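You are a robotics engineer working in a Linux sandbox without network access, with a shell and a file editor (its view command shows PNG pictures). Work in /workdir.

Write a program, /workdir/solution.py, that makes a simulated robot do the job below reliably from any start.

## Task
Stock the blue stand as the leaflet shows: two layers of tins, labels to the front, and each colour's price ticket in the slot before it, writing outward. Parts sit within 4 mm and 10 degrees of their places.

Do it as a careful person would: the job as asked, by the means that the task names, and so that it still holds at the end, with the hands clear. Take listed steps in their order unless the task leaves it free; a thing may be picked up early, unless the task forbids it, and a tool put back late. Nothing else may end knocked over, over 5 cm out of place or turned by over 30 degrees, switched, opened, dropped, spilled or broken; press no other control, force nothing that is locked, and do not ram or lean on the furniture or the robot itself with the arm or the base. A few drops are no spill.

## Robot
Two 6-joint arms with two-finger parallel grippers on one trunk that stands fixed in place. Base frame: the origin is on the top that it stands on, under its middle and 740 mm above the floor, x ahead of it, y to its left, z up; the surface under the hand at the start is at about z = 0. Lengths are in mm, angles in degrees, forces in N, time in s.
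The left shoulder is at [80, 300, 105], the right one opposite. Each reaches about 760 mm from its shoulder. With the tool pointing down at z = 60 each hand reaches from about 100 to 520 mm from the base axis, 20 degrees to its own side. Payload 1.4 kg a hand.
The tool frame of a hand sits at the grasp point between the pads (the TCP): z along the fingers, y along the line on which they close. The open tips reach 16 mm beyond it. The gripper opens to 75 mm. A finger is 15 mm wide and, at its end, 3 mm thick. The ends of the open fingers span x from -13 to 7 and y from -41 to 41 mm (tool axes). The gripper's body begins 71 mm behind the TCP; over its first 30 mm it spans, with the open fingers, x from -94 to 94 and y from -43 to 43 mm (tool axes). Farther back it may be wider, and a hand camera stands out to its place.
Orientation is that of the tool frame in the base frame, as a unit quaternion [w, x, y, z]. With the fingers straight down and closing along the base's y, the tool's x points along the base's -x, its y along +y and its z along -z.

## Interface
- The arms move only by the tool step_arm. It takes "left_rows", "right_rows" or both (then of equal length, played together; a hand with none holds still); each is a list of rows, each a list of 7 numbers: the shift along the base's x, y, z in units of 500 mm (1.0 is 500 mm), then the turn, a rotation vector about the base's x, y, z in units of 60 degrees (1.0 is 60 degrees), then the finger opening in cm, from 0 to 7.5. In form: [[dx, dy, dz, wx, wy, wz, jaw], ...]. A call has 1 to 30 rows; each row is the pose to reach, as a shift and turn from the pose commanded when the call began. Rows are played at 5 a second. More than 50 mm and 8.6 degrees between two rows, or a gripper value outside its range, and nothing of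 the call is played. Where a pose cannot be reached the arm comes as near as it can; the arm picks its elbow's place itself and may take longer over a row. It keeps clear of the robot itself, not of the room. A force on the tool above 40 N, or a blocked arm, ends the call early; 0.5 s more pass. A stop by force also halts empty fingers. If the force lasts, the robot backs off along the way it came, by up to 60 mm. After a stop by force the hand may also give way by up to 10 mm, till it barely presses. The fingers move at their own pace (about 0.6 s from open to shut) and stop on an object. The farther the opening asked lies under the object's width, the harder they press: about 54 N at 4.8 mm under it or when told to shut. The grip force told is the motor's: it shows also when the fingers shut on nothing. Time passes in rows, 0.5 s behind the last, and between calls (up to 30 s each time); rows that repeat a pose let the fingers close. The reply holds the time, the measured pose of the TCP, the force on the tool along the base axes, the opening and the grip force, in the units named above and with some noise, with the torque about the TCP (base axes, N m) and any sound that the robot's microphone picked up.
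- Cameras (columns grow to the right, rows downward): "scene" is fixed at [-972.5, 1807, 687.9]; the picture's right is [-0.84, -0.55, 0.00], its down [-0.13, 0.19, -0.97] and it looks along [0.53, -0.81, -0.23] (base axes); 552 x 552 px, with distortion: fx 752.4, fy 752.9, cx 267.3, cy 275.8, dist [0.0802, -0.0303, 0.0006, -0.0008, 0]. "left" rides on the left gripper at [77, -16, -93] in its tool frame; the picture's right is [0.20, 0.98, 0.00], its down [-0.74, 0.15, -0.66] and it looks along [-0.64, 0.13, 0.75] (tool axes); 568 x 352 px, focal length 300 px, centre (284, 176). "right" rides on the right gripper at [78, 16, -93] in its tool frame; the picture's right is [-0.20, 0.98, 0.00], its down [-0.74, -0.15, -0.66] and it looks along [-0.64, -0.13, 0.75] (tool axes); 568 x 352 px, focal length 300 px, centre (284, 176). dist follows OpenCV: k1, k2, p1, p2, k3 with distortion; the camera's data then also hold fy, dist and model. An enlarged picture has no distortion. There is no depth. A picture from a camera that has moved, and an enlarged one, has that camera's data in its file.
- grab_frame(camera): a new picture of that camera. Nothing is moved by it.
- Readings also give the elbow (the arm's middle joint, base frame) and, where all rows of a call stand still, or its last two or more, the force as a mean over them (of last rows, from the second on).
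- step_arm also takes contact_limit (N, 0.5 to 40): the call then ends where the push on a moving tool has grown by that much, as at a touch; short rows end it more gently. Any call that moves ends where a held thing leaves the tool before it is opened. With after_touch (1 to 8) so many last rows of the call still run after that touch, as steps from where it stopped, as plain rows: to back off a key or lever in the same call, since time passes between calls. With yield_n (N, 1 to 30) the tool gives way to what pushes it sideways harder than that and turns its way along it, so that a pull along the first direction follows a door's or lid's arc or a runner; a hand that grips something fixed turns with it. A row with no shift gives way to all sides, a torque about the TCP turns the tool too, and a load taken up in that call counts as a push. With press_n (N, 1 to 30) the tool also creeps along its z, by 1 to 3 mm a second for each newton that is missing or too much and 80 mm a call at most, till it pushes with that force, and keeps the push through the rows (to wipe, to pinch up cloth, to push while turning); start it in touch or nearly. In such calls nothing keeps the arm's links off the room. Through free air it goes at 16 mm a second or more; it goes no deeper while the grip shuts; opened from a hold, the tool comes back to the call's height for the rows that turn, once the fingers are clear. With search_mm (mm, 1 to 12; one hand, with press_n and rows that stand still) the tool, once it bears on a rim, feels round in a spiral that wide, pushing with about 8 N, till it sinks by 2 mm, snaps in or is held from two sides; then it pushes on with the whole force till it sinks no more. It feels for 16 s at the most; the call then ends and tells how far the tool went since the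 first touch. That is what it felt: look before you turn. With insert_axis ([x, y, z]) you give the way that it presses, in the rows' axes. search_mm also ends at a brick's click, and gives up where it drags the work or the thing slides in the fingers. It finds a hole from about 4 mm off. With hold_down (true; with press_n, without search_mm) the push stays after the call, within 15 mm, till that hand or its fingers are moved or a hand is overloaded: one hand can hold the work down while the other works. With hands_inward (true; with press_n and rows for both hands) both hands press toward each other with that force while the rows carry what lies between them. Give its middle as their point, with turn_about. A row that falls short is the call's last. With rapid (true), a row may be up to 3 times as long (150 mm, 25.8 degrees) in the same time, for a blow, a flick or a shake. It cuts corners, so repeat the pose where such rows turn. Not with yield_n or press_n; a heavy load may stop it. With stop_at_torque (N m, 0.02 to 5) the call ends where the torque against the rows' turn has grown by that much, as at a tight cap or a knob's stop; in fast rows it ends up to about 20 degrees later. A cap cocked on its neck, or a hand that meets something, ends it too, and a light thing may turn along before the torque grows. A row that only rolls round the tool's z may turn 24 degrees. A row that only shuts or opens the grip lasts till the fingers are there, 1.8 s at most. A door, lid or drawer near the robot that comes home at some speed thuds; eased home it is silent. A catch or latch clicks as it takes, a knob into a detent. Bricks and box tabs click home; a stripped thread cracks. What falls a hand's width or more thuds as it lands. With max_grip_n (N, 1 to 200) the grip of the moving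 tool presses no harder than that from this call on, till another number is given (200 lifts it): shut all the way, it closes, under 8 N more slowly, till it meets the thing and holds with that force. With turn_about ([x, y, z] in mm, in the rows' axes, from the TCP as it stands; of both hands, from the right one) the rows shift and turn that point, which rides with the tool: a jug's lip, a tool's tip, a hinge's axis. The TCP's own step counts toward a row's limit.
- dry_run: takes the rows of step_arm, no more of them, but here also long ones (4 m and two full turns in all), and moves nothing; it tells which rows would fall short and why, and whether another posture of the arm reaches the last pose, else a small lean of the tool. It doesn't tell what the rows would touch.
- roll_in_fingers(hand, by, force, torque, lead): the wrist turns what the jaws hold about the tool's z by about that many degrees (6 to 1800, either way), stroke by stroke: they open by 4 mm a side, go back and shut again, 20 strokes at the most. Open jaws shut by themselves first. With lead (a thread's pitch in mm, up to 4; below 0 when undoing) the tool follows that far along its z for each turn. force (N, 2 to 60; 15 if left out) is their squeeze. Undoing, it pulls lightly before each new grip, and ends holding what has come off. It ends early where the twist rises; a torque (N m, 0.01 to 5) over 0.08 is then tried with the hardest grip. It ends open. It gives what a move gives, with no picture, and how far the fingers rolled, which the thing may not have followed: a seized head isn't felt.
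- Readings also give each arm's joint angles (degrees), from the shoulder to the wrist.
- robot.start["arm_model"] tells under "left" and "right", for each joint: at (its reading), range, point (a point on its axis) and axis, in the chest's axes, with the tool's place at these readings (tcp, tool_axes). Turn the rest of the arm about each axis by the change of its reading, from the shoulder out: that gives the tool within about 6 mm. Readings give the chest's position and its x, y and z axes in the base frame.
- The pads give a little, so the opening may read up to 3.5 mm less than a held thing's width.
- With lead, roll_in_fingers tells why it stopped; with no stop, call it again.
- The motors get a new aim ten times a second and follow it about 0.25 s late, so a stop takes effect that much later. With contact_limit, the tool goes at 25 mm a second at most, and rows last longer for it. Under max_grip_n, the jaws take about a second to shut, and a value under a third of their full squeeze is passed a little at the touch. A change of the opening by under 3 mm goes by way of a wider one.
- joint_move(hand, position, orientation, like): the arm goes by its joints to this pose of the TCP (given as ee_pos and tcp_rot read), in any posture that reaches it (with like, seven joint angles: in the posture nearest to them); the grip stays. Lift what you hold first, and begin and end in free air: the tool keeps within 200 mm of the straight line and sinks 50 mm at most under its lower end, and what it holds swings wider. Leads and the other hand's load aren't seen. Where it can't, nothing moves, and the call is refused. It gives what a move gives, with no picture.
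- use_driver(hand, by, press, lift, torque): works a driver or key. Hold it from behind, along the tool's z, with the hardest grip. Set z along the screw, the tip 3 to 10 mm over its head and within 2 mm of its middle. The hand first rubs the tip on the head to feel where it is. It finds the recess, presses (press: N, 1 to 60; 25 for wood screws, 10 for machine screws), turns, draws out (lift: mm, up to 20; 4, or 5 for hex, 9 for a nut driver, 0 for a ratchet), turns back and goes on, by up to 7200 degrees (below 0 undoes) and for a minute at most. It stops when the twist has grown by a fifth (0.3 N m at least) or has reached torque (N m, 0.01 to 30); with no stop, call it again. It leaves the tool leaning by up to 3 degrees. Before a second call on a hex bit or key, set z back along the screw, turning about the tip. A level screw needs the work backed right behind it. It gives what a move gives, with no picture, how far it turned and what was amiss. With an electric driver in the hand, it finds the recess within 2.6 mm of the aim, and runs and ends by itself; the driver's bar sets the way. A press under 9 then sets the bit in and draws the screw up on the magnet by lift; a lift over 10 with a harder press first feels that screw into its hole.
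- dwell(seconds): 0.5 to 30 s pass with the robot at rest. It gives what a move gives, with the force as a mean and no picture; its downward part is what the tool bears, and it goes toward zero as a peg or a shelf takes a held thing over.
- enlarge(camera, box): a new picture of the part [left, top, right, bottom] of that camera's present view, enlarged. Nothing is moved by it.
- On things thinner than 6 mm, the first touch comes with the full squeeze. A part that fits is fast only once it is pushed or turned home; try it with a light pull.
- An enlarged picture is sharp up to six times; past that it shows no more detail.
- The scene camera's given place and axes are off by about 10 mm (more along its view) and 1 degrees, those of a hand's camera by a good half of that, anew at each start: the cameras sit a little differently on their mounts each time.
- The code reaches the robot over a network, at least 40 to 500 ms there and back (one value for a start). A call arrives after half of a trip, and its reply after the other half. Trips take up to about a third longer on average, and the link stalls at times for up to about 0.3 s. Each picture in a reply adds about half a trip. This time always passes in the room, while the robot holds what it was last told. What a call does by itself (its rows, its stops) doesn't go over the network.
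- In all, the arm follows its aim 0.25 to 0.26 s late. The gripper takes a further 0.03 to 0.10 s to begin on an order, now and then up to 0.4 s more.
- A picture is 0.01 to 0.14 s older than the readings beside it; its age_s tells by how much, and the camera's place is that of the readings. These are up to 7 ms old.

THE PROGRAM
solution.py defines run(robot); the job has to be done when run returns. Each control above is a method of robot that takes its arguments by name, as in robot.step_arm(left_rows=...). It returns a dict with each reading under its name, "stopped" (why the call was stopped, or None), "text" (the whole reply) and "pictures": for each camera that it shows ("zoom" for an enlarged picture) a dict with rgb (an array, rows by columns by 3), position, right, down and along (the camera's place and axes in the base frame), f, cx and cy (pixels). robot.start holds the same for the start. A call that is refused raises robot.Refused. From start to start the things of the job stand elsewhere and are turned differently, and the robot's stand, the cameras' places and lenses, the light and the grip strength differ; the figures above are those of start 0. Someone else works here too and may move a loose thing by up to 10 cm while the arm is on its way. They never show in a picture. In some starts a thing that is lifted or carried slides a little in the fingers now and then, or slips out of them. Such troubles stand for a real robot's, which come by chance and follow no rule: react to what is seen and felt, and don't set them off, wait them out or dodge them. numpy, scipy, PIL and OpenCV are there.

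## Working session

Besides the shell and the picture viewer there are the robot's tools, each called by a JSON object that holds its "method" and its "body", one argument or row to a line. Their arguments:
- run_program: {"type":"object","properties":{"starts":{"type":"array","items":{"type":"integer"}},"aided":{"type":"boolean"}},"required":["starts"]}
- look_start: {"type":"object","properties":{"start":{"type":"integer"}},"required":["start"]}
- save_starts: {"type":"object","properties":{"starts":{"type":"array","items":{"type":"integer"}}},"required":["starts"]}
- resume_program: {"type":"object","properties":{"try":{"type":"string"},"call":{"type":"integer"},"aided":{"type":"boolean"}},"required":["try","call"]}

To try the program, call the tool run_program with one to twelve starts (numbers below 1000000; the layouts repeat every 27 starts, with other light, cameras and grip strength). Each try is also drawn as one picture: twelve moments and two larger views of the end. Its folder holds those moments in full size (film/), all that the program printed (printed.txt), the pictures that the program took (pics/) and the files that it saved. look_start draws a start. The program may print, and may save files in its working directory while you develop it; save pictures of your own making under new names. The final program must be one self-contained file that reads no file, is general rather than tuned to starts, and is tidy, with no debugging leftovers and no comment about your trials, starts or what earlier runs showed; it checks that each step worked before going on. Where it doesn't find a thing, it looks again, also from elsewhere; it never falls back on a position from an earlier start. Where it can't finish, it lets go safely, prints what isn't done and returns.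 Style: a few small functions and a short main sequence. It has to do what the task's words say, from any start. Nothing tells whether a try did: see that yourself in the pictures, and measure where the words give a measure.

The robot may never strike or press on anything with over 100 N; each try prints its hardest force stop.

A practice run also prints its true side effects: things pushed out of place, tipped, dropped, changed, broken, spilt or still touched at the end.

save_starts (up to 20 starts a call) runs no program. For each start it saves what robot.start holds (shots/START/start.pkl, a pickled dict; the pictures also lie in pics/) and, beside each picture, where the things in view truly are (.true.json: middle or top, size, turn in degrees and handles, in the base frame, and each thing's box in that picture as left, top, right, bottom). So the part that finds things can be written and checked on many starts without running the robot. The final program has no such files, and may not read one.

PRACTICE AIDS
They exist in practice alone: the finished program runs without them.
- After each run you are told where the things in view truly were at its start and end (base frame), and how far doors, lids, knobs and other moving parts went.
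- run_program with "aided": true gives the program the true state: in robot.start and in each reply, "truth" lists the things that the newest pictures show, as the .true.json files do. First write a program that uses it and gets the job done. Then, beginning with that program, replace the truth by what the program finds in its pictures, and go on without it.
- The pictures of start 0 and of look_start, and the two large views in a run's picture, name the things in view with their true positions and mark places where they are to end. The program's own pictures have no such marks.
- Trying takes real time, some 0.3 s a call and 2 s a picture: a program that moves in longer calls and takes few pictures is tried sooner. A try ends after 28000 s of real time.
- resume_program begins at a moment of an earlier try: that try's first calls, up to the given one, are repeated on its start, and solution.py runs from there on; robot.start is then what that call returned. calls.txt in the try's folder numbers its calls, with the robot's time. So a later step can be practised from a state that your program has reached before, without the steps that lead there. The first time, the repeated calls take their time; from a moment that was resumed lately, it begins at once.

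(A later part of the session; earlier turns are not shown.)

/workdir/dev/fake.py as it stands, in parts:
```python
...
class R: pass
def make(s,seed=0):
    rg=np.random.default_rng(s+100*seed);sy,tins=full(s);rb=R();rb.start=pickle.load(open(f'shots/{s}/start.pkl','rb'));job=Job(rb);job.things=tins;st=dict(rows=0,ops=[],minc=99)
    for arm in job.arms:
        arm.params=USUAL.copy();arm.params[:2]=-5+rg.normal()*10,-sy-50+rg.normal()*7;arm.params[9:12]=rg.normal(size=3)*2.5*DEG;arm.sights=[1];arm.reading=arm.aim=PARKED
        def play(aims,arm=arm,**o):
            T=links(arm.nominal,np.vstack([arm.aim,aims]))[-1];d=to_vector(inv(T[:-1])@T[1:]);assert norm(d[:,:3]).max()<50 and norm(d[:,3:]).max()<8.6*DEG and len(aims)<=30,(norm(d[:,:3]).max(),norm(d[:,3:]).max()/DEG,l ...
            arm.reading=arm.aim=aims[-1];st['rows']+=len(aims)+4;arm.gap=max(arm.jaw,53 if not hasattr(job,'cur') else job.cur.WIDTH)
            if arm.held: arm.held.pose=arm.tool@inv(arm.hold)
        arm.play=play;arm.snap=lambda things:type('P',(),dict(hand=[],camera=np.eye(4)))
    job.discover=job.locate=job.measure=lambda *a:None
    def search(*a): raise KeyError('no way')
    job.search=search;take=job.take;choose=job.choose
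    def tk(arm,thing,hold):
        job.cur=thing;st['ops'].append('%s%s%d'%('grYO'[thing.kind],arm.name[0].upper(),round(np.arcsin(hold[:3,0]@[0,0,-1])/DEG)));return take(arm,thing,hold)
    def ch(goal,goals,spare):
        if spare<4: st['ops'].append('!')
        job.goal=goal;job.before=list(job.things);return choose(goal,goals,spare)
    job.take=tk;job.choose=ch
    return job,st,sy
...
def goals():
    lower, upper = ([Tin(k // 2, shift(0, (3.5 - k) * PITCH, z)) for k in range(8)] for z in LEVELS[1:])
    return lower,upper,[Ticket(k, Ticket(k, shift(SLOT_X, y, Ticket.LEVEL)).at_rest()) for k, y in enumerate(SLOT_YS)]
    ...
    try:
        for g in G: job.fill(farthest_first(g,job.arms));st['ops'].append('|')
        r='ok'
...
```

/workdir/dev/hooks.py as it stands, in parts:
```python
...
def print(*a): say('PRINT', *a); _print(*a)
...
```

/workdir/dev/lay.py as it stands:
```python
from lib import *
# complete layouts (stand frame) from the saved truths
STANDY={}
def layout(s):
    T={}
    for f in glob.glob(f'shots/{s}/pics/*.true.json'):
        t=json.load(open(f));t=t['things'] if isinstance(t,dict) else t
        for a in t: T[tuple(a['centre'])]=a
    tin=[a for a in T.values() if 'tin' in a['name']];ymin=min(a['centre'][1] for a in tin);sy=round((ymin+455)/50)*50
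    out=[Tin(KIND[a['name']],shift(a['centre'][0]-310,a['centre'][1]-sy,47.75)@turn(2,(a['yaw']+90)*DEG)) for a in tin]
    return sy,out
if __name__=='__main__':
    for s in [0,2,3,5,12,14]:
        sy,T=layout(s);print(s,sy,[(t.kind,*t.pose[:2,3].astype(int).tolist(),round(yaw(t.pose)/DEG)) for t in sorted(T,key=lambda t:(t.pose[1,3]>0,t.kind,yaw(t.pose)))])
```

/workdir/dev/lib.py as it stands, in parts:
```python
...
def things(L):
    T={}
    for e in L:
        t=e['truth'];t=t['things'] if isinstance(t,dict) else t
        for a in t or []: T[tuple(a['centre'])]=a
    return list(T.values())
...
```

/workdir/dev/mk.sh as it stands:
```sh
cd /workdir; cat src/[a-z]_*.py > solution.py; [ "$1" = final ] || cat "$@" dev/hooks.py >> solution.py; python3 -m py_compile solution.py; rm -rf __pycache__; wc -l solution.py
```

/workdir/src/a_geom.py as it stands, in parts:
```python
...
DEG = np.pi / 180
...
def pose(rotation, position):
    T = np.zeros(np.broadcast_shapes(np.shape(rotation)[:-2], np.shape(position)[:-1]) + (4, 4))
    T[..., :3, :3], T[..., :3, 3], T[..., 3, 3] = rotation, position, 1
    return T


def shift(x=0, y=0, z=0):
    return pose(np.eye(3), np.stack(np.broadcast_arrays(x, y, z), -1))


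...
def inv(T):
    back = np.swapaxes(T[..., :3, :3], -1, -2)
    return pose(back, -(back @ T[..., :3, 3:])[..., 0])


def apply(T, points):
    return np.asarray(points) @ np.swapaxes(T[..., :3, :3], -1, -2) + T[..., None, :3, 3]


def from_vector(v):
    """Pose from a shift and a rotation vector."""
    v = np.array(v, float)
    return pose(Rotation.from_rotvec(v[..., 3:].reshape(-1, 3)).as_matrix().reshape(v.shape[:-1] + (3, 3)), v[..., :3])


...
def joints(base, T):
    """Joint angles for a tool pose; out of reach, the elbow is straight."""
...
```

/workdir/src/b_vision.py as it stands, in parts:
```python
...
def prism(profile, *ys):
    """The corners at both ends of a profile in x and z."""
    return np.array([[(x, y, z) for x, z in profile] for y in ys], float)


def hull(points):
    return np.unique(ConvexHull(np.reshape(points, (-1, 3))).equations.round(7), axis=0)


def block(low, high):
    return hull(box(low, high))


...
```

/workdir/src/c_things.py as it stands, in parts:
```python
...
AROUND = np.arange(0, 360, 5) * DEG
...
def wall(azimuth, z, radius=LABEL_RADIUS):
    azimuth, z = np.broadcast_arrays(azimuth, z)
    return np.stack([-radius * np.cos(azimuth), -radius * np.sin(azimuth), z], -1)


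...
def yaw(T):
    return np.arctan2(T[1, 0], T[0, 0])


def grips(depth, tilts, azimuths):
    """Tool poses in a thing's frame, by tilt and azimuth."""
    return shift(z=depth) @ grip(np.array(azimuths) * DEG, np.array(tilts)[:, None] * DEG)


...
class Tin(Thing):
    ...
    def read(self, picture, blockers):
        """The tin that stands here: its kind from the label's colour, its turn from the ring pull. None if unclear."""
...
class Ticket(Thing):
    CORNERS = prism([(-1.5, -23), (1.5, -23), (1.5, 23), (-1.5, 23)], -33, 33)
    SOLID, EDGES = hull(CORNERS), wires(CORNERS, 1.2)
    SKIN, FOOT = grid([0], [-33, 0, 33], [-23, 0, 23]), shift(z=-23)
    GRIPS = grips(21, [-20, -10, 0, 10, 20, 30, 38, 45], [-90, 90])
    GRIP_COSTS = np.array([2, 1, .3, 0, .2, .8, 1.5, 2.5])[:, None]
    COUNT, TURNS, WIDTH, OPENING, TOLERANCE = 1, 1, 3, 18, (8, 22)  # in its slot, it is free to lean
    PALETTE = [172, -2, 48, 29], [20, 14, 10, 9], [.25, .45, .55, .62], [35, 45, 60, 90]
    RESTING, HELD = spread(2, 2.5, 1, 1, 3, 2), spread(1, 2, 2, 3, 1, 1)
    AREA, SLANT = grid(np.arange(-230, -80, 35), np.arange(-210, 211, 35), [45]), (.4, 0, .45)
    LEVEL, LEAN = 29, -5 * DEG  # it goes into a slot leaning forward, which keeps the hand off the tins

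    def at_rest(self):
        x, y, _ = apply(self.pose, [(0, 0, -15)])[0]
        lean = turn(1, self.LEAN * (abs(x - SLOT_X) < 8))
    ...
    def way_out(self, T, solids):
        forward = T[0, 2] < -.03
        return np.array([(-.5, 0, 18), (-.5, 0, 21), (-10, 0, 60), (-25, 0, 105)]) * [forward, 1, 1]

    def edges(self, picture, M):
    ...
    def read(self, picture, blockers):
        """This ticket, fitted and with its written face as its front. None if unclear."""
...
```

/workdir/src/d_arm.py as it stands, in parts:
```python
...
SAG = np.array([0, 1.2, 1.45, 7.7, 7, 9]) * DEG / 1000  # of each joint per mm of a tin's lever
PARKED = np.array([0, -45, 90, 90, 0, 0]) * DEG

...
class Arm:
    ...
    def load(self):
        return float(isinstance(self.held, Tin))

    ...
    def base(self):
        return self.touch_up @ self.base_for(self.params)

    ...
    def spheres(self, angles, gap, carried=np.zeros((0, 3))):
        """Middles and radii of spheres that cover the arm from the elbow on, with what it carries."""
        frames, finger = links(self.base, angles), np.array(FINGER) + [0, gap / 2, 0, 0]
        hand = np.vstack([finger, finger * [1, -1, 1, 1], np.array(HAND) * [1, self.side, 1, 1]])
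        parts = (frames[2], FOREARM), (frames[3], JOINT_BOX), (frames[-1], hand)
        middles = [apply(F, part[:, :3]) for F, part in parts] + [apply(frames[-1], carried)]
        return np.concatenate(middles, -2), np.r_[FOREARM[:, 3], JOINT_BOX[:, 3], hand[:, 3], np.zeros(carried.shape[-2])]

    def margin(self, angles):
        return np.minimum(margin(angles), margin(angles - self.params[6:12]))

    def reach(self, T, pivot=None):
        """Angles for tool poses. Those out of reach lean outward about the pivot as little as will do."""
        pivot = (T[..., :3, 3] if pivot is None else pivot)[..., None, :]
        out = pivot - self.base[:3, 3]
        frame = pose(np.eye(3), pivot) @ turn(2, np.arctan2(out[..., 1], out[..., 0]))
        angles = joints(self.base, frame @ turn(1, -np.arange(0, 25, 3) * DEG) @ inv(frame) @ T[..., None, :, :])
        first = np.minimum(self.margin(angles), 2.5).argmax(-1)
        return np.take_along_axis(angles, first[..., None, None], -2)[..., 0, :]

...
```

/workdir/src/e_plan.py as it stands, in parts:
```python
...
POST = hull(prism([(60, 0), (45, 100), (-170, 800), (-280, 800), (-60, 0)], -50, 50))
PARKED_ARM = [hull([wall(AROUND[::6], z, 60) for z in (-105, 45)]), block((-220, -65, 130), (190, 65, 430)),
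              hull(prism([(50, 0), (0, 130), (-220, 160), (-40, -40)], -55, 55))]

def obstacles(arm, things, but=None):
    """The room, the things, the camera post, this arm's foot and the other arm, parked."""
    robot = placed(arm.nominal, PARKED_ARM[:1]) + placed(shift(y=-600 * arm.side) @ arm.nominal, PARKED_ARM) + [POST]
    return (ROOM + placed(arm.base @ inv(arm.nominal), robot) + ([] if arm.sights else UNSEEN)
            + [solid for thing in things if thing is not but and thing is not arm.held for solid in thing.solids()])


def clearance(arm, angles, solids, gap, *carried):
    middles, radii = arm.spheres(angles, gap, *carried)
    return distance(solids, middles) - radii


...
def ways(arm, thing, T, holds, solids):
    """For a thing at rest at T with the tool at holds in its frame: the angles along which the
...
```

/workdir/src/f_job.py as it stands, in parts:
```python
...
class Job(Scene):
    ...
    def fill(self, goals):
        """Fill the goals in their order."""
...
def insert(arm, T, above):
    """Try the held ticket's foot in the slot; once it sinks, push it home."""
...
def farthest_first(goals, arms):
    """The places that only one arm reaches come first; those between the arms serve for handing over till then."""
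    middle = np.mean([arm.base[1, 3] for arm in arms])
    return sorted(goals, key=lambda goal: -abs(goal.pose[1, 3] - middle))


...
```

```bash
cd /workdir && export OMP_NUM_THREADS=1 && cp -r src old/src_017 && python3 - <<'E'
import re
def sub(f,a,b):
    s=open(f).read();assert a in s,a;open(f,'w').write(s.replace(a,b))
sub('src/c_things.py',"""    GRIPS = grips(21, [-20, -10, 0, 10, 20, 30, 38, 45], [-90, 90])
    GRIP_COSTS = np.array([2, 1, .3, 0, .2, .8, 1.5, 2.5])[:, None]
""","""    GRIPS = np.vstack([shift(y=y) @ grips(15, [-20, -10, 0, 5, 10, 15, 20, 30, 38, 45], [-90, 90]) @ shift(z=-10)
                       for y in (0, -17, 17)])
    GRIP_COSTS = np.add.outer([0, .8, .8], [2, 1, .3, .1, 0, .1, .2, .8, 1.5, 2.5]).reshape(-1, 1)
""")
sub('src/c_things.py',"""        forward = T[0, 2] < -.03
        return np.array([(-.5, 0, 18), (-.5, 0, 21), (-10, 0, 60), (-25, 0, 105)]) * [forward, 1, 1]
""","""        across = np.clip(-100 - T[0, 3], -25, 45)
        return np.array([(5 * T[0, 2], 0, 18), (5 * T[0, 2], 0, 21), (.3 * across, 0, 60), (across, 0, 105)])
""")
sub('src/d_arm.py',"PARKED = np.array([0, -45, 90, 90, 0, 0]) * DEG","PARKED = np.array([0, -45, 65, 80, 0, 0]) * DEG")
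sub('src/e_plan.py',"""PARKED_ARM = [hull([wall(AROUND[::6], z, 60) for z in (-105, 45)]), block((-220, -65, 130), (190, 65, 430)),
              hull(prism([(50, 0), (0, 130), (-220, 160), (-40, -40)], -55, 55))]""","""PARKED_ARM = [hull([wall(AROUND[::6], z, 60) for z in (-105, 45)]), block((-150, -65, 290), (190, 65, 530)),
              hull(prism([(50, 0), (-20, 430), (-140, 430), (-220, 160), (-40, -40)], -55, 55))]""")
E
sh dev/mk.sh final; python3 dev/fake.py t $(cat dev/all.txt) 2>&1 | cut -c1-200
python3 - <<'E'
import sys;sys.path.insert(0,'dev')
from fake import *
job,st,sy=make(0);a=job.arms[0];m,r=a.spheres(PARKED,75);m=apply(inv(a.base),m);print((m-r[:,None]).round()[3:].min(0),(m+r[:,None]).round()[3:].max(0))
E
```

```text
1254 solution.py
0 -50 ok 7 100s cpu 1s | | OR15 gR15 YR15 rR15 |
1 -50 ok 8 108s cpu 1s | | OR15 gL15 ! YL45 rL15 |
2 -150 ok 8 110s cpu 1s | | OR10 ! YL38 rL15 gL30 |
3 50 ok 7 107s cpu 1s | | gL15 rL10 OR15 YR15 |
4 -50 ok 7 115s cpu 1s | | OR15 gL15 YL45 rR15 |
5 50 ok 7 97s cpu 1s | | gL15 rL15 OL15 YL15 |
6 -150 FAIL 'no way' yellow ticket at y -55, z 28 4 26s cpu 0s | | OR10 !
8 -150 ok 7 97s cpu 1s | | OR10 YR10 rR15 gR5 |
9 -150 ok 8 111s cpu 1s | | OR10 ! YR5 rR15 gR10 |
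10 -50 ok 7 119s cpu 1s | | OR15 gR15 YL20 rR15 |
11 -50 ok 7 115s cpu 1s | | OR15 YL15 gL15 rR15 |
12 -150 ok 7 118s cpu 1s | | OR10 YR15 rL15 gR5 |
13 -100 ok 7 98s cpu 1s | | OR10 YR10 gR5 rR15 |
14 -50 ok 7 113s cpu 1s | | OR15 gL15 YL15 rR15 |
15 -150 ok 7 114s cpu 1s | | OR10 YR10 rL15 gR5 |
16 -150 ok 8 132s cpu 2s | | OR10 YR-10 YR15 rL15 gL30 |
17 -50 ok 7 121s cpu 1s | | OR15 gL15 YR15 rL10 |
18 -100 ok 7 108s cpu 2s | | OR15 YR10 gL15 rL15 |
19 -50 ok 7 97s cpu 1s | | OR15 YR15 gR15 rR15 |
20 -150 ok 7 98s cpu 1s | | OR10 YR5 rR15 gR15 |
21 -50 ok 7 107s cpu 1s | | OR15 gR15 YL30 rL15 |
22 -50 ok 7 123s cpu 2s | | OR10 gL10 YR15 rL15 |
23 -100 ok 7 96s cpu 1s | | OR10 YR10 gR5 rR15 |
24 -150 ok 7 98s cpu 1s | | OR10 YR15 rR15 gR15 |
25 50 ok 7 124s cpu 1s | | gL15 OR15 rL15 YR10 |
26 -50 ok 7 108s cpu 1s | | OR15 gR15 YL30 rL15 |
[-130.  -60.  254.] [165.  60. 511.]
```

```bash
cd /workdir && grep -H bearings runs/01[1-6]*/say.txt | sed 's/\[\[.*\]\] //' | cut -c1-120; cat dev/foot.py; cat runs/015_start0/printed.txt | head -50
```

```text
runs/015_start0/say.txt:  68  26 bearings left [-254.6  352.6  102.9] [-0.5 -0.4 -1.   0.3 -4.2] [-0.6  5.4 -4.9]
runs/015_start0/say.txt: 141  51 bearings right [-244.3 -246.4  102.8] [-0.2 -0.1  1.3  1.2 -5. ] [-3.8  1.3 -1.5]
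runs/016_start2/say.txt:  63  24 bearings left [-240.4  449.5  101. ] [-0.5  0.3  2.4  0.2  0.4] [-7.3 -1.9  7.6]
runs/016_start2/say.txt: 124  46 bearings right [-240.9 -150.2  100.3] [-0.1 -0.2  2.4  0.6  1. ] [  0.7   2.7 -15.4]


def run(robot):
    job = Job(robot); L, R = job.arms
    for arm in job.arms: wake(arm)
    for arm in job.arms: job.get_bearings(arm)
    out = []
    job.go(R, joints(R.base, R.base @ shift(150, 0, 80) @ grip(60 * DEG, 0)), 18)
    cmd = links(R.nominal, R.reading)[-1]
    for az in (90, 72, 108):
      for dy in (0, 50):
        for tilt in (-10, 0, 10, 20, 30, 40):
            xs = np.arange(140, 55, -4.)
            T = R.nominal @ shift(xs, dy, 50 - 105) @ grip(az * DEG, tilt * DEG)
            rows = np.c_[(T - cmd)[:, :3, 3] / 500, to_vector(T @ inv(cmd))[:, 3:] / (60 * DEG), [1.8] * len(T)]
            say(az, dy, tilt, robot.dry_run(right_rows=rows.tolist())['text'].replace('\n', ' '))
    n = len(ROOM); m, r = R.spheres(R.angles, 10)
    ROOM.extend(block(c - k - 10, c + k + 10) for c, k in zip(m, r) if k > 15)
    F = links(R.base, R.angles); target = F[0][:3, 3] + (0, 0, 0); dirs = []
    for k in range(6):
        angles = RNG.uniform([-100, -55, 30, 70, -70, -110], [30, 70, 135, 190, 70, 110], (300000, 6)) * DEG
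        angles[:, 3] -= angles[:, 1] + angles[:, 2]
        angles = angles[L.margin(angles) > 4]; C = links(L.base, angles)[-1] @ L.mount
        p = apply(inv(C), target[None])[:, 0]; px = L.picture.pixels(p); d = (C[:, :3, 3] - target) / norm(p)[:, None]
        ok = (norm(p) > 260) & (norm(p) < 400) & (abs(px[:, 0] - 284) < 120) & (abs(px[:, 1] - 120) < 25) & (p[:, 2] > 0) & (abs(d[:, 2]) < .6)
        angles, d = angles[ok], d[ok]
        ok = clearance(L, angles, obstacles(L, []) + [GOODS], 75).min(-1) > 25
        angles, d = angles[ok], d[ok]
        if not len(d): break
        i = np.argmax(np.min([norm(d - e) for e in dirs], 0) if dirs else d[:, 0]); dirs.append(d[i])
        try: travel(L, angles[i], [])
        except Trouble: continue
        L.set_jaw(75); L.touch_up = np.eye(4)
        data = robot.grab_frame(camera='left')['pictures']['left']; pic = L.develop(data)
        out.append(dict(rgb=np.array(data['rgb']), f=pic.f, centre=pic.centre, camera=pic.camera, frames=F, base=R.base))
    pickle.dump(out, open('wrist.pkl', 'wb'))
```

```bash
cd /workdir && grep -h -A0 -E "^ *[0-9]+ +[0-9]+ (90|72|108) (0|50) " runs/016_start2/say.txt | cut -c1-260 | head -14; ls runs/014_start9; grep -H -i "bearings\|base" runs/014*/printed.txt | head -20 | cut -c1-200; for s in 0 2 6 9 16; do python3 - <<E
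import json,glob
for f in glob.glob('shots/$s/pics/*.true.json'):
    t=json.load(open(f));t=t['things'] if isinstance(t,dict) else t
    print($s,[(a['name'][:9],a['centre']) for a in t if 'ticket' in a['name'] or 'stand' in a['name']])
E
done
```

```text
 130  49 90 0 -10 right hand would fall short: row 13, 14, 15, 16, 17, 18, 19, 20, 21, 22 (row 13: the arm would meet the robot's body; short by 6.0 mm and 0.0 degrees; no clear posture reaches the last pose from here)
 130  50 90 0 0 right hand would fall short: row 12, 13, 14, 15, 16, 17, 18, 19, 20, 21, 22 (row 12: the arm would meet the robot's body; short by 5.0 mm and 0.0 degrees; no clear posture reaches the last pose from here)
 130  51 90 0 10 right hand would fall short: row 11, 12, 13, 14, 15, 16, 17, 18, 19, 20, 21, 22 (row 11: the arm would meet the robot's body; short by 3.0 mm and 0.0 degrees; no clear posture reaches the last pose from here)
 130  52 90 0 20 right hand would fall short: row 11, 12, 13, 14, 15, 16, 17, 18, 19, 20, 21, 22 (row 11: the arm would meet the robot's body; short by 3.0 mm and 0.0 degrees; no clear posture reaches the last pose from here)
 130  53 90 0 30 right hand would fall short: row 12, 13, 14, 15, 16, 17, 18, 19, 20, 21, 22 (row 12: the arm would meet the robot's body; short by 5.0 mm and 0.0 degrees; no clear posture reaches the last pose from here)
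 130  54 90 0 40 right hand would fall short: row 1, 2, 3, 4, 5, 6, 7, 8, 9, 10, 11, 12, 13, 14, 15, 16, 17, 18, 19, 20, 21, 22 (row 1: joint 6 at its end (1 is at the shoulder); short by 10.0 mm and 3.0 degrees; no clear posture reaches the last pose from her
 130  55 90 50 -10 right hand would fall short: row 18, 19, 20, 21, 22 (row 18: the arm would meet the robot's body; short by 5.0 mm and 0.0 degrees; no clear posture reaches the last pose from here)
 130  56 90 50 0 right hand would fall short: row 15, 16, 17, 18, 19, 20, 21, 22 (row 15: the arm would meet the robot's body; short by 4.0 mm and 0.0 degrees; no clear posture reaches the last pose from here)
 130  57 90 50 10 right hand would fall short: row 13, 14, 15, 16, 17, 18, 19, 20, 21, 22 (row 13: the arm would meet the robot's body; short by 3.0 mm and 0.0 degrees; no clear posture reaches the last pose from here)
 130  58 90 50 20 right hand would fall short: row 12, 13, 14, 15, 16, 17, 18, 19, 20, 21, 22 (row 12: the arm would meet the robot's body; short by 5.0 mm and 0.0 degrees; no clear posture reaches the last pose from here)
 130  59 90 50 30 right hand would fall short: row 11, 12, 13, 14, 15, 16, 17, 18, 19, 20, 21, 22 (row 11: the arm would meet the robot's body; short by 4.0 mm and 0.0 degrees; no clear posture reaches the last pose from here)
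 130  60 90 50 40 right hand would fall short: row 11, 12, 13, 14, 15, 16, 17, 18, 19, 20, 21, 22 (row 11: the arm would meet the robot's body; short by 5.0 mm and 0.0 degrees; no clear posture reaches the last pose from here)
 130  61 72 0 -10 right hand would fall short: row 13, 14, 15, 16, 17, 18, 19, 20, 21, 22 (row 13: the arm would meet the robot's body; short by 5.0 mm and 0.0 degrees; no clear posture reaches the last pose from here)
 130  62 72 0 0 right hand would fall short: row 12, 13, 14, 15, 16, 17, 18, 19, 20, 21, 22 (row 12: the arm would meet the robot's body; short by 6.0 mm and 0.0 degrees; no clear posture reaches the last pose from here)
calls.txt
film
film.png
log.pkl
pics
printed.txt
say.txt
solution.py
0 [('price tic', [156.0, -61.0, 29.0]), ('price tic', [94.0, 128.0, 29.0]), ('price tic', [188.0, -156.0, 29.0])]
0 [('price tic', [156.0, -61.0, 29.0]), ('price tic', [94.0, 128.0, 29.0]), ('price tic', [188.0, -156.0, 29.0])]
0 [('price tic', [156.0, -61.0, 29.0]), ('price tic', [94.0, 128.0, 29.0]), ('price tic', [188.0, -156.0, 29.0])]
2 [('price tic', [168.0, -204.0, 29.0]), ('price tic', [201.0, -8.0, 29.0]), ('price tic', [152.0, -303.0, 29.0])]
2 [('price tic', [168.0, -204.0, 29.0]), ('price tic', [201.0, -8.0, 29.0]), ('price tic', [152.0, -303.0, 29.0])]
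2 [('price tic', [168.0, -204.0, 29.0]), ('price tic', [201.0, -8.0, 29.0]), ('price tic', [152.0, -303.0, 29.0])]
6 [('price tic', [151.0, -230.0, 29.0]), ('price tic', [155.0, -30.0, 29.0])]
6 [('price tic', [151.0, -230.0, 29.0]), ('price tic', [155.0, -30.0, 29.0])]
6 [('price tic', [151.0, -230.0, 29.0]), ('price tic', [155.0, -30.0, 29.0])]
9 [('price tic', [150.0, -236.0, 29.0]), ('price tic', [149.0, -37.0, 29.0]), ('price tic', [150.0, -336.0, 29.0])]
9 [('price tic', [150.0, -236.0, 29.0]), ('price tic', [149.0, -37.0, 29.0]), ('price tic', [150.0, -336.0, 29.0])]
9 [('price tic', [150.0, -236.0, 29.0]), ('price tic', [149.0, -37.0, 29.0]), ('price tic', [150.0, -336.0, 29.0])]
16 [('price tic', [165.0, -211.0, 29.0]), ('price tic', [181.0, -12.0, 29.0]), ('price tic', [156.0, -310.0, 29.0])]
16 [('price tic', [165.0, -211.0, 29.0]), ('price tic', [181.0, -12.0, 29.0]), ('price tic', [156.0, -310.0, 29.0])]
16 [('price tic', [165.0, -211.0, 29.0]), ('price tic', [181.0, -12.0, 29.0]), ('price tic', [156.0, -310.0, 29.0])]
```

```bash
cd /workdir && export OMP_NUM_THREADS=1 && python3 - <<'E'
import sys;sys.path.insert(0,'dev')
from fake import *
np.set_printoptions(precision=1,suppress=True)
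for d in sorted(glob.glob('runs/01[1-6]_*')):
    try: L=pickle.load(open(d+'/log.pkl','rb'))
    except Exception: continue
    o=[]
    for n,sg in (('left',1),('right',-1)):
        S=[e for e in L if e['e']=='snap' and e['arm']==n]
        if S: p=S[-1]['params'];B=from_vector(p[:6])@shift(-305,50)@shift(60,300*sg,105);o.append(np.r_[B[:3,3]+(310,0,0),yaw(B)/DEG])
    print(d,*o)
E
python3 - <<'E'
def sub(f,a,b):
    s=open(f).read();assert a in s,a;open(f,'w').write(s.replace(a,b))
sub('/workdir/src/d_arm.py',"PARKED = np.array([0, -45, 65, 80, 0, 0]) * DEG","PARKED = np.array([0, -45, 65, 70, 0, 0]) * DEG")
E
cat > dev/w3.py <<'E'
from fake import *
np.set_printoptions(precision=0,suppress=True,linewidth=200)
TL=[-40,-30,-20,-10,0,10,20,30,38,45];OF=[0,-24,24]
Ticket.GRIPS=np.vstack([shift(y=y) @ grips(15, TL, [-90, 90]) @ shift(z=-10) for y in OF])
job,st,sy=make(int(sys.argv[1]));G=goals();K=int(sys.argv[2]);tt=[t for t in job.things[-4:] if t.kind==K][0]
job.things=G[0]+G[1]+[g for g in G[2] if g.kind!=K]+[tt]
for a in job.arms: a.params[:2]=1,-sy-50
for t,T in ((tt,G[2][K].pose),(tt,tt.pose)):
  for arm in job.arms:
    solids=obstacles(arm,job.things,t);H=t.GRIPS.reshape(-1,4,4);e,l=ways(arm,t,T,H,solids)
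    ce=clearance(arm,e,solids,18);cl=clearance(arm,l,solids,3,apply(inv(H),t.SKIN)[:,None]);cl[...,-9:]+=12
    print(arm.name,T[:3,3],arm.base[:3,3])
    for i in range(len(H)):
        if arm.margin(e[i,0])>-1 and min(ce[i].min(),cl[i].min())>-3:
            w=np.argmin([clearance(arm,e[i],[s],18).min() for s in solids])
            print(OF[i//2//len(TL)],TL[i//2%len(TL)],i%2,e[i,0]/DEG,arm.margin(e[i]).min().round(),arm.margin(l[i]).min().round(),ce[i].min(1),ce[i].argmin(1),cl[i].min(1),cl[i].argmin(1),'solid',w)
E
sh dev/mk.sh final; python3 dev/w3.py 6 2; python3 dev/w3.py 2 2 | sed -n '/^left \[-15/,$p'
```

```text
runs/011_start0
runs/011_start14
runs/011_start2
runs/011_start3
runs/012_start0
runs/013_start0 [ 55.1 353.5 102.6   0.2] [  66.8 -244.6  101.1    0.2]
runs/014_start0 [ 54.9 354.1 101.7   0.1] [  67.4 -245.1  102.2    0.3]
runs/014_start10 [ 62.4 348.4 102.1   0.2] [  56.8 -242.8  101.8   -0.4]
runs/014_start13 [ 76.6 394.8 100.7  -0.7] [  62.8 -199.3  100.5    0. ]
runs/014_start2 [ 70.7 449.1 101.    0.1] [  69.7 -150.5   99.8    0.2]
runs/014_start3 [ 72.4 246.5 100.4  -0.3] [  52.3 -347.   102.3    0.1]
runs/014_start4 [ 71.7 352.  101.5   0. ] [  69.3 -250.6  101.5    0.1]
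runs/014_start6 [ 64.1 446.6 101.6  -0.6] [  55.5 -148.8  101.5   -0.3]
runs/014_start9 [ 56.6 450.2 101.9   0.5] [  50.7 -147.1  102.1   -0.1]
runs/015_start0 [ 54.5 352.1 101.7   0.1] [  65.4 -246.1  102.9    0.2]
runs/016_start2 [ 70.5 449.4 101.    0.2] [  69.  -149.8   99.8    0.2]
1254 solution.py
left [-74. -56.  29.] [-244.  450.  105.]
0 10 0 [-74.  56.  24.  79.  -2.  17.] 4.0 4.0 [16. 18. 19. 21.] [33 53 53  4] [ 2. 10. 13. 30.  5.] [60 66 66 53  4] solid 6
0 20 0 [-73.  54.  28.  77.   1.  18.] 5.0 8.0 [13. 14. 14. 22.] [53 53 53  4] [ 6. 13. 16. 26.  3.] [60 66 53 53  4] solid 29
0 30 0 [-71.  41.  54.  55.   5.  19.] 26.0 6.0 [15. 15. 15. 19.] [53 53 53 53] [ 6. 15. 15. 22.  1.] [60 60 53 53  4] solid 21
0 38 0 [-70.  34.  69.  40.   8.  19.] 42.0 29.0 [10. 15. 15. 19.] [58 51 51 53] [ 6. 15. 16. 23. 22.] [60 60 51 51 11] solid 34
0 45 0 [-69.  30.  79.  27.  11.  18.] 54.0 43.0 [-2.  8. 14. 17.] [58 58 51 51] [-2. 11. 14. 21. 39.] [58 58 58 51 51] solid 34
-24 0 0 [-75.  57.  23.  74.  -6.  15.] -20.0 -20.0 [16. 25.  7. 16.] [33 51 19 16] [ 5.  2.  5. 32. 22.] [66 66 66  4  3] solid 34
-24 30 0 [-72.  47.  43.  60.   5.  18.] 13.0 6.0 [15. 15. 15. 21.] [53 53 53 51] [ 6. 15. 15. 22.  5.] [60 60 53 53  4] solid 21
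-24 38 0 [-71.  39.  60.  43.   8.  18.] 33.0 18.0 [10. 12. 12. 19.] [58 53 53 53] [ 6. 12. 12. 19.  8.] [60 53 53 53  4] solid 34
-24 45 0 [-70.  34.  72.  29.  10.  17.] 46.0 35.0 [-2.  8. 12. 16.] [58 58 53 53] [-2. 11. 13. 20. 24.] [58 58 53 53 11] solid 34
24 -10 0 [-75.  56.  25.  84.  -9.  14.] -20.0 -20.0 [15. 25.  0. 17.] [33 53 16  3] [ 5.  4.  7. 34. 32.] [66 66 66  3  3] solid 34
24 0 0 [-74.  54.  29.  81.  -6.  16.] 3.0 9.0 [16. 22. 23. 23.] [33 53 49  4] [ 4.  7. 10. 34.  4.] [60 66 66 51  4] solid 6
24 10 0 [-73.  52.  32.  79.  -2.  18.] 5.0 4.0 [16. 18. 19. 24.] [33 49 49  4] [ 4. 12. 15. 30.  1.] [60 66 66 51  4] solid 6
24 20 0 [-72.  46.  43.  70.   2.  19.] 12.0 5.0 [15. 15. 15. 20.] [49 49 49 53] [ 6. 15. 16. 23. 13.] [60 60 49 49  4] solid 30
24 30 0 [-70.  35.  64.  51.   6.  19.] 32.0 21.0 [14. 14. 14. 22.] [51 51 51 53] [ 6. 14. 14. 21. 19.] [60 51 51 51 11] solid 29
24 38 0 [-69.  29.  77.  37.   9.  19.] 46.0 37.0 [10. 14. 14. 20.] [58 53 53 51] [ 6. 14. 14. 21. 38.] [60 53 53 53 53] solid 33
24 45 0 [-68.  25.  86.  25.  12.  19.] 58.0 49.0 [ 1.  8. 11. 16.] [58 58 53 53] [ 1. 11. 11. 18. 35.] [58 58 53 53 53] solid 34
right [-74. -56.  29.] [-244. -150.  105.]
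0 0 0 [ 18. -25. 127.  74.   2. 108.] 9.0 3.0 [ 1. 13. 13. 19.] [ 8 48 48 48] [ 1. 13. 13. 20. 44.] [ 8 48 48 48 48] solid 30
0 0 1 [ 42. -13. 119.  71.   3. -48.] 13.0 5.0 [ 2. 13. 13. 19.] [13 49 49 49] [ 2. 13. 13. 20. 37.] [13 49 49 49 49] solid 28
0 10 0 [ 27. -48. 141.  63.  10. 118.] -5.0 -4.0 [13. 27. 33. 32.] [32 55 55 49] [ 4.  8. 11.  5. 35.] [66 55 55 49 41] solid 6
0 10 1 [ 35. -20. 123.  68.  -5. -55.] 16.0 9.0 [11. 13. 13. 20.] [ 8 51 51 53] [ 6. 14. 14. 20. 40.] [60 51 51 51 51] solid 29
0 20 1 [ 26. -26. 126.  66. -16. -63.] 15.0 11.0 [13. 13. 13. 23.] [53 53 53 51] [ 6. 13. 13. 20. 37.] [60 53 53 53 53] solid 30
0 30 1 [ 16. -28. 129.  65. -27. -72.] 11.0 11.0 [ 8. 15. 15. 19.] [ 8 53 53 53] [ 6. 15. 15. 22. 39.] [60 60 53 53 53] solid 30
-24 -40 0 [-26.  -6. 132.  71. -37.  57.] 5.0 -1.0 [-2. -2. -2. 17.] [ 5  5  5 52] [-2. -2. -2.  1. 24.] [5 5 5 5 5] solid 32
-24 0 0 [ 10. -27. 128.  74.   1. 100.] 10.0 3.0 [ 2. 13. 13. 19.] [ 8 52 52 52] [ 2. 13. 13. 20. 44.] [ 8 52 52 52 52] solid 31
-24 0 1 [ 37. -17. 122.  71.   3. -53.] 13.0 4.0 [ 2. 15. 15. 21.] [13 51 51 51] [ 2. 15. 15. 22. 39.] [13 51 51 51 51] solid 28
-24 10 0 [ 21. -23. 125.  78.  11. 111.] 3.0 4.0 [ 3. 16. 16. 34.] [ 8 48 48 49] [ 3. 15. 16. 23. 47.] [ 8 60 48 48 41] solid 30
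-24 10 1 [ 29. -23. 125.  69.  -6. -61.] 14.0 7.0 [10. 14. 14. 20.] [ 8 53 53 49] [ 6. 15. 15. 21. 38.] [60 53 53 53 53] solid 29
-24 20 1 [ 19. -27. 127.  69. -17. -71.] 12.0 7.0 [12. 15. 15. 20.] [ 8 49 49 53] [ 6. 15. 16. 23. 42.] [60 60 49 49 53] solid 30
-24 30 1 [  8. -28. 129.  70. -29. -81.] 7.0 6.0 [ 4. 14. 14. 22.] [ 8 51 51 53] [ 4. 14. 14. 21. 41.] [ 8 51 51 51 53] solid 31
24 0 0 [ 25. -26. 128.  71.   2. 115.] 3.0 1.0 [ 5. 17. 17. 29.] [13  8 50 50] [ 4. 13. 16. 23. 34.] [66 60 60 49 49] solid 29
24 0 1 [ 47.  -9. 116.  70.   4. -43.] 14.0 6.0 [ 1. 13. 13. 19.] [13 53 53 53] [ 1. 13. 13. 20. 37.] [13 53 53 53 53] solid 27
24 10 1 [ 41. -17. 121.  66.  -4. -49.] 17.0 11.0 [11. 16. 16. 21.] [ 8 49 49 49] [ 6. 15. 16. 23. 40.] [60 60 49 49 53] solid 28
24 20 1 [ 33. -23. 125.  63. -14. -56.] 18.0 14.0 [15. 15. 15. 18.] [51 51 51 53] [ 6. 15. 16. 23. 43.] [60 60 51 51 53] solid 29
24 30 1 [ 24. -27. 129.  61. -25. -63.] 16.0 16.0 [12. 15. 15. 21.] [ 8 53 53 51] [ 6. 15. 15. 22. 39.] [60 60 53 53 53] solid 29
24 38 1 [ 16. -29. 132.  60. -35. -70.] 12.0 16.0 [ 3. 12. 12. 19.] [ 8 53 53 53] [ 3. 12. 12. 19. 36.] [ 8 53 53 53 53] solid 30
left [-160. -180.   29.] [-244.  450.  105.]
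right [-160. -180.   29.] [-244. -150.  105.]
0 -40 0 [-65.   5. 124.  88. -16.  20.] 1.0 -7.0 [13. 16. 16. 43.] [16 33 33 40] [ 6. 15. 18. 10. 32.] [60 60 60 47 43] solid 6
0 -30 0 [-62.  -6. 126.  87. -14.  25.] 3.0 -5.0 [14. 16. 16. 24.] [16 37 37 47] [ 6. 15. 18.  8. 35.] [60 60 60 53 43] solid 6
0 -20 0 [-58. -17. 129.  86. -11.  31.] 3.0 -2.0 [12. 12. 12. 19.] [40 40 40 43] [ 6. 13. 13. 17. 33.] [60 53 53 47 40] solid 12
0 -10 0 [-52. -28. 130.  85.  -6.  39.] 3.0 1.0 [ 3.  3.  3. 10.] [53 53 47 40] [ 3.  3.  3. 23. 31.] [53 53 53 47 40] solid 12
-24 -40 0 [-68.  10. 119.  89. -14.  18.] 2.0 -8.0 [13. 26. 26. 49.] [16 33 33  4] [ 6. 15. 18. 24. 45.] [60 60 60 40 53] solid 6
-24 -30 0 [-66.  -1. 122.  87. -12.  22.] 3.0 -5.0 [14. 26. 26. 50.] [16 33 33 40] [ 6. 15. 18. 21. 40.] [60 60 60 47 43] solid 6
-24 -20 0 [-62. -12. 125.  85.  -9.  27.] 3.0 -1.0 [15. 25. 26. 36.] [16 58 33 47] [ 6. 15. 18. 39. 40.] [60 60 60 53 43] solid 6
-24 -10 0 [-57. -22. 128.  83.  -6.  33.] 3.0 2.0 [16. 20. 20. 30.] [16 53 53 43] [ 6. 15. 18. 29. 37.] [60 60 60 53 40] solid 6
-24 0 0 [-50. -33. 130.  82.   0.  41.] 3.0 3.0 [ 9.  9.  9. 17.] [53 53 53 43] [ 6.  9.  9. 25. 47.] [60 53 53 47 43] solid 12
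-24 10 0 [-39. -41. 132.  83.   8.  52.] 3.0 4.0 [-2. -2.  2.  9.] [53 53 47 40] [-2. -2. -2. 22. 49.] [53 53 53 47 43] solid 12
24 -40 1 [ 58.  -2. 130.  87.  19. -24.] -2.0 -8.0 [ 6.  6.  6. 18.] [31 31 31 31] [ 6.  8.  8.  0. 35.] [60 52 52 27 52] solid 12
24 -30 0 [-58. -11. 131.  87. -16.  29.] 0.0 -5.0 [ 4.  4.  4. 12.] [47 47 47 43] [ 6.  6.  6.  7. 30.] [53 53 53 43 40] solid 12
24 -30 1 [ 54. -14. 132.  87.  17. -31.] -1.0 -6.0 [-1. -1. -1.  6.] [52 52 52 27] [-1. -1. -1. 10. 38.] [52 52 52 52 27] solid 12
left [-156. -154.   29.] [-244.  450.  105.]
0 45 0 [-79.  49.  46.  42.  14.  15.] 18.0 9.0 [-3. -1.  6. 26.] [44 50 41 50] [-1. -1. -1. 26.  6.] [50 50 50 41  4] solid 13
24 38 0 [-78.  50.  41.  53.  12.  16.] 11.0 14.0 [ 1.  7. 12. 25.] [44 50 41  4] [ 3.  7.  7. 29.  4.] [48 50 50 48  4] solid 13
24 45 0 [-78.  43.  57.  37.  15.  15.] 30.0 14.0 [ 4.  8. 15. 30.] [48 44 45 48] [ 4. 13. 13. 33.  3.] [48 50 50 52  4] solid 13
right [-156. -154.   29.] [-244. -150.  105.]
0 -40 0 [-66.  -2. 131.  87. -20.  26.] -2.0 -8.0 [ 7.  7.  7. 18.] [53 53 53 47] [ 6.  7.  7.  4. 39.] [60 53 53 53 43] solid 12
0 -40 1 [ 52.   2. 127.  87.  18. -23.] -0.0 -7.0 [13. 13. 13. 32.] [16 19 19 31] [ 6. 15. 18. 11. 31.] [60 60 60 31 27] solid 6
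0 -30 0 [-62. -14. 132.  87. -17.  33.] -1.0 -6.0 [-0. -0. -0.  6.] [53 53 53 43] [-0. -0. -0. 14. 37.] [53 53 53 53 51] solid 12
0 -30 1 [ 48. -10. 129.  86.  16. -29.] 1.0 -5.0 [11. 11. 11. 18.] [52 52 52 27] [ 6. 11. 11. 10. 35.] [60 52 52 52 27] solid 12
0 -20 1 [ 43. -21. 131.  86.  12. -37.] 2.0 -2.0 [1. 1. 1. 7.] [52 52 52 27] [ 1.  1.  1. 14. 36.] [52 52 52 27 24] solid 12
-24 -40 0 [-71.   2. 126.  87. -18.  23.] 0.0 -8.0 [13. 15. 15. 33.] [16 37 37 40] [ 6. 15. 18. 10. 33.] [60 60 60 47 53] solid 6
-24 -40 1 [ 48.  -3. 132.  86.  21. -27.] -2.0 -7.0 [ 1.  1.  1. 15.] [52 52 52 24] [ 1.  1.  1.  1. 29.] [52 52 52 52 27] solid 12
-24 -30 0 [-67.  -9. 129.  86. -15.  28.] 2.0 -6.0 [13. 13. 13. 19.] [40 40 40 43] [ 6. 14. 14. 10. 36.] [60 53 53 53 43] solid 12
-24 -20 0 [-62. -20. 130.  86. -12.  35.] 3.0 -3.0 [6. 6. 6. 7.] [53 53 53 43] [ 6.  6.  6. 13. 40.] [53 53 53 43 43] solid 12
-24 -10 0 [-54. -30. 132.  86.  -7.  44.] 3.0 -0.0 [-3. -3.  1.  4.] [53 53 47 40] [-3. -3. -3. 21. 37.] [53 53 53 47 42] solid 12
24 -40 1 [ 55.   6. 123.  88.  16. -20.] 1.0 -8.0 [13. 21. 21. 50.] [16 17 17 31] [ 6. 15. 18. 19. 41.] [60 60 60 24 27] solid 6
24 -30 1 [ 52.  -5. 125.  87.  14. -25.] 3.0 -5.0 [14. 21. 21. 34.] [16 17 17 31] [ 6. 15. 18. 19. 35.] [60 60 60 52 27] solid 6
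24 -20 1 [ 48. -16. 128.  85.  11. -31.] 3.0 -2.0 [10. 16. 16. 27.] [58 31 31 27] [ 6. 15. 18. 24. 39.] [60 60 60 52 27] solid 12
24 -10 1 [ 42. -26. 130.  84.   6. -39.] 3.0 2.0 [ 1.  7.  7. 15.] [58 52 52 27] [ 1.  7.  7. 28. 38.] [58 52 52 52 24] solid 12
24 0 1 [ 32. -36. 131.  84.  -0. -49.] 3.0 3.0 [-2. -2.  4. 11.] [52 52 31 24] [-2. -2. -2. 24. 47.] [52 52 52 31 27] solid 12
```

```bash
cd /workdir && export OMP_NUM_THREADS=1 && cat > dev/ed.py <<'E'
def sub(f,a,b):
    f='/workdir/'+f;s=open(f).read();assert s.count(a)==1,(s.count(a),a);open(f,'w').write(s.replace(a,b))
E
python3 - <<'E'
import sys;sys.path.insert(0,'dev')
from ed import sub
sub('src/c_things.py',"""    GRIPS = np.vstack([shift(y=y) @ grips(15, [-20, -10, 0, 5, 10, 15, 20, 30, 38, 45], [-90, 90]) @ shift(z=-10)
                       for y in (0, -17, 17)])
    GRIP_COSTS = np.add.outer([0, .8, .8], [2, 1, .3, .1, 0, .1, .2, .8, 1.5, 2.5]).reshape(-1, 1)
""","""    TILTS = np.r_[-40:0:10, 0:50:5]
    GRIPS = np.vstack(shift(y=np.array([0, -23, 23])[:, None, None]) @ grips(15, TILTS, [-90, 90]) @ shift(z=-10))
    GRIP_COSTS = np.add.outer([0, 1, 1], ((TILTS - 10) / 22) ** 2).reshape(-1, 1)
""")
sub('src/d_arm.py',"-np.arange(0, 25, 3) * DEG","-np.arange(0, 43, 3) * DEG")
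sub('dev/fake.py',"for g in G: job.fill(farthest_first(g,job.arms));","for g in G: job.fill(farthest_first(g,job.arms) if g is not G[2] else g);")
sub('dev/fake.py',"-5+rg.normal()*10,-sy-50+rg.normal()*7","float(os.environ.get('BX',63+rg.normal()*8))-60-5,-sy-50+rg.normal()*4")
E
sh dev/mk.sh final; for bx in 60 70 78; do echo $bx; BX=$bx python3 dev/fake.py t 1 2 4 6 9 10 12 13 15 16 18 23 2>&1 | cut -c1-200; done
```

```text
1254 solution.py
60
1 -50 ok 7 107s cpu 1s | | gL15 rL15 YL40 OR15 |
2 -150 ok 8 129s cpu 2s | | gL20 rR15 ! YL40 OR10 |
4 -50 ok 7 108s cpu 1s | | gL15 rL15 YL40 OR15 |
6 -150 ok 7 111s cpu 1s | | gR15 rR15 YR0 OR10 |
9 -150 ok 8 146s cpu 2s | | gL35 rR15 YR-10 YR10 OR10 |
10 -50 ok 7 109s cpu 1s | | gL15 rL15 YL30 OR15 |
12 -150 ok 7 101s cpu 1s | | gR15 rR15 YR10 OR10 |
13 -100 ok 7 97s cpu 1s | | gR15 rR15 YR15 OR15 |
15 -150 ok 7 115s cpu 1s | | gR5 rL15 YR10 OR10 |
16 -150 ok 8 127s cpu 2s | | gL25 rR15 ! YL35 OR10 |
18 -100 ok 7 107s cpu 1s | | gL15 rL15 YR10 OR15 |
23 -100 FAIL 'no way' yellow ticket at y -55, z 28 5 51s cpu 1s | | gL15 rL15 !
70
1 -50 FAIL 'no way' yellow ticket at y -55, z 28 5 51s cpu 1s | | gL15 rL15 !
2 -150 FAIL 'no way' yellow ticket at y -55, z 28 5 61s cpu 1s | | gL20 rR15 !
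4 -50 ok 7 125s cpu 1s | | gL15 rR15 YL40 OR15 |
6 -150 ok 7 121s cpu 1s | | gL40 rR15 YR0 OR10 |
9 -150 ok 7 119s cpu 1s | | gL40 rR15 YR0 OR10 |
10 -50 ok 7 106s cpu 1s | | gL15 rL15 YL30 OR15 |
12 -150 ok 7 127s cpu 1s | | gR20 rL15 YR0 OR10 |
13 -100 ok 7 108s cpu 1s | | gL15 rR15 YR15 OR15 |
15 -150 ok 7 106s cpu 1s | | gL15 rL5 YR10 OR10 |
16 -150 FAIL 'no way' yellow ticket at y -55, z 28 5 53s cpu 1s | | gL35 rL15 !
18 -100 ok 7 108s cpu 1s | | gL15 rL15 YL30 OR15 |
23 -100 FAIL 'no way' yellow ticket at y -55, z 28 5 52s cpu 1s | | gL15 rL15 !
78
1 -50 FAIL 'no way' yellow ticket at y -55, z 28 5 51s cpu 1s | | gL15 rL15 !
2 -150 FAIL 'no way' yellow ticket at y -55, z 28 5 61s cpu 1s | | gL25 rR15 !
4 -50 ok 7 127s cpu 1s | | gL10 rR15 YL40 OR15 |
6 -150 ok 8 121s cpu 1s | | gL40 rR15 ! YR0 OR10 |
9 -150 ok 7 123s cpu 1s | | gL40 rR15 YR0 OR10 |
10 -50 ok 7 125s cpu 2s | | gL15 rR15 YL30 OR15 |
12 -150 ok 8 120s cpu 1s | | gL25 rL15 ! YR0 OR10 |
13 -100 ok 7 108s cpu 1s | | gL15 rL5 YL30 OR15 |
15 -150 ok 7 107s cpu 1s | | gL25 rL15 YR10 OR10 |
16 -150 FAIL 'no way' yellow ticket at y -55, z 28 5 59s cpu 1s | | gL30 rR15 !
18 -100 ok 7 109s cpu 2s | | gL15 rL15 YL40 OR15 |
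23 -100 FAIL 'no way' yellow ticket at y -55, z 28 5 51s cpu 1s | | gL15 rL15 !
```

```bash
cd /workdir && export OMP_NUM_THREADS=1 && cat > dev/w3.py <<'E'
from fake import *
np.set_printoptions(precision=0,suppress=True,linewidth=200)
TL=list(Ticket.TILTS);OF=[0,-23,23]
job,st,sy=make(int(sys.argv[1]));G=goals();K=int(sys.argv[2]);tt=[t for t in job.things[-4:] if t.kind==K][0]
job.things=G[0]+G[1]+[tt]
t=tt
for arm in job.arms:
    solids=obstacles(arm,job.things,t);H=t.GRIPS.reshape(-1,4,4);R=[]
    for T in [t.pose]+[g.pose for g in G[2]]:
        e,l=ways(arm,t,T,H,solids)
        ce=clearance(arm,e,solids,18);cl=clearance(arm,l,solids,3,apply(inv(H),t.SKIN)[:,None]);cl[...,-9:]+=12
        c=np.concatenate([ce,cl],1)
        R.append((arm.margin(joints(arm.base,T@H)),np.minimum(arm.margin(e).min(1),arm.margin(l).min(1)),c.min((1,2)),c.min(1).argmin(1),c.min(2).argmin(1),e[:,0]/DEG))
    print(arm.name,t.pose[:3,3],arm.base[:3,3])
    for i in range(len(H)):
        if R[0][0][i]>0 and R[0][2][i]>float(os.environ.get('C',-3)):
            print('%3d %3d %d'%(OF[i//2//len(TL)],TL[i//2%len(TL)],i%2),R[0][5][i],' | '.join('m%3.0f %3.0f c%3.0f s%2d w%d'%tuple(r[k][i] for k in range(5)) if r[0][i]>-3 else ' '*21 for r in R))
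E
BX=70 python3 dev/w3.py 23 2;BX=70 python3 dev/w3.py 2 2
```

```text
Traceback (most recent call last):
  File "/workdir/dev/w3.py", line 12, in <module>
    c=np.concatenate([ce,cl],1)
ValueError: all the input array dimensions except for the concatenation axis must match exactly, but along dimension 2, the array at index 0 has size 60 and the array at index 1 has size 69
Traceback (most recent call last):
  File "/workdir/dev/w3.py", line 12, in <module>
    c=np.concatenate([ce,cl],1)
ValueError: all the input array dimensions except for the concatenation axis must match exactly, but along dimension 2, the array at index 0 has size 60 and the array at index 1 has size 69
```

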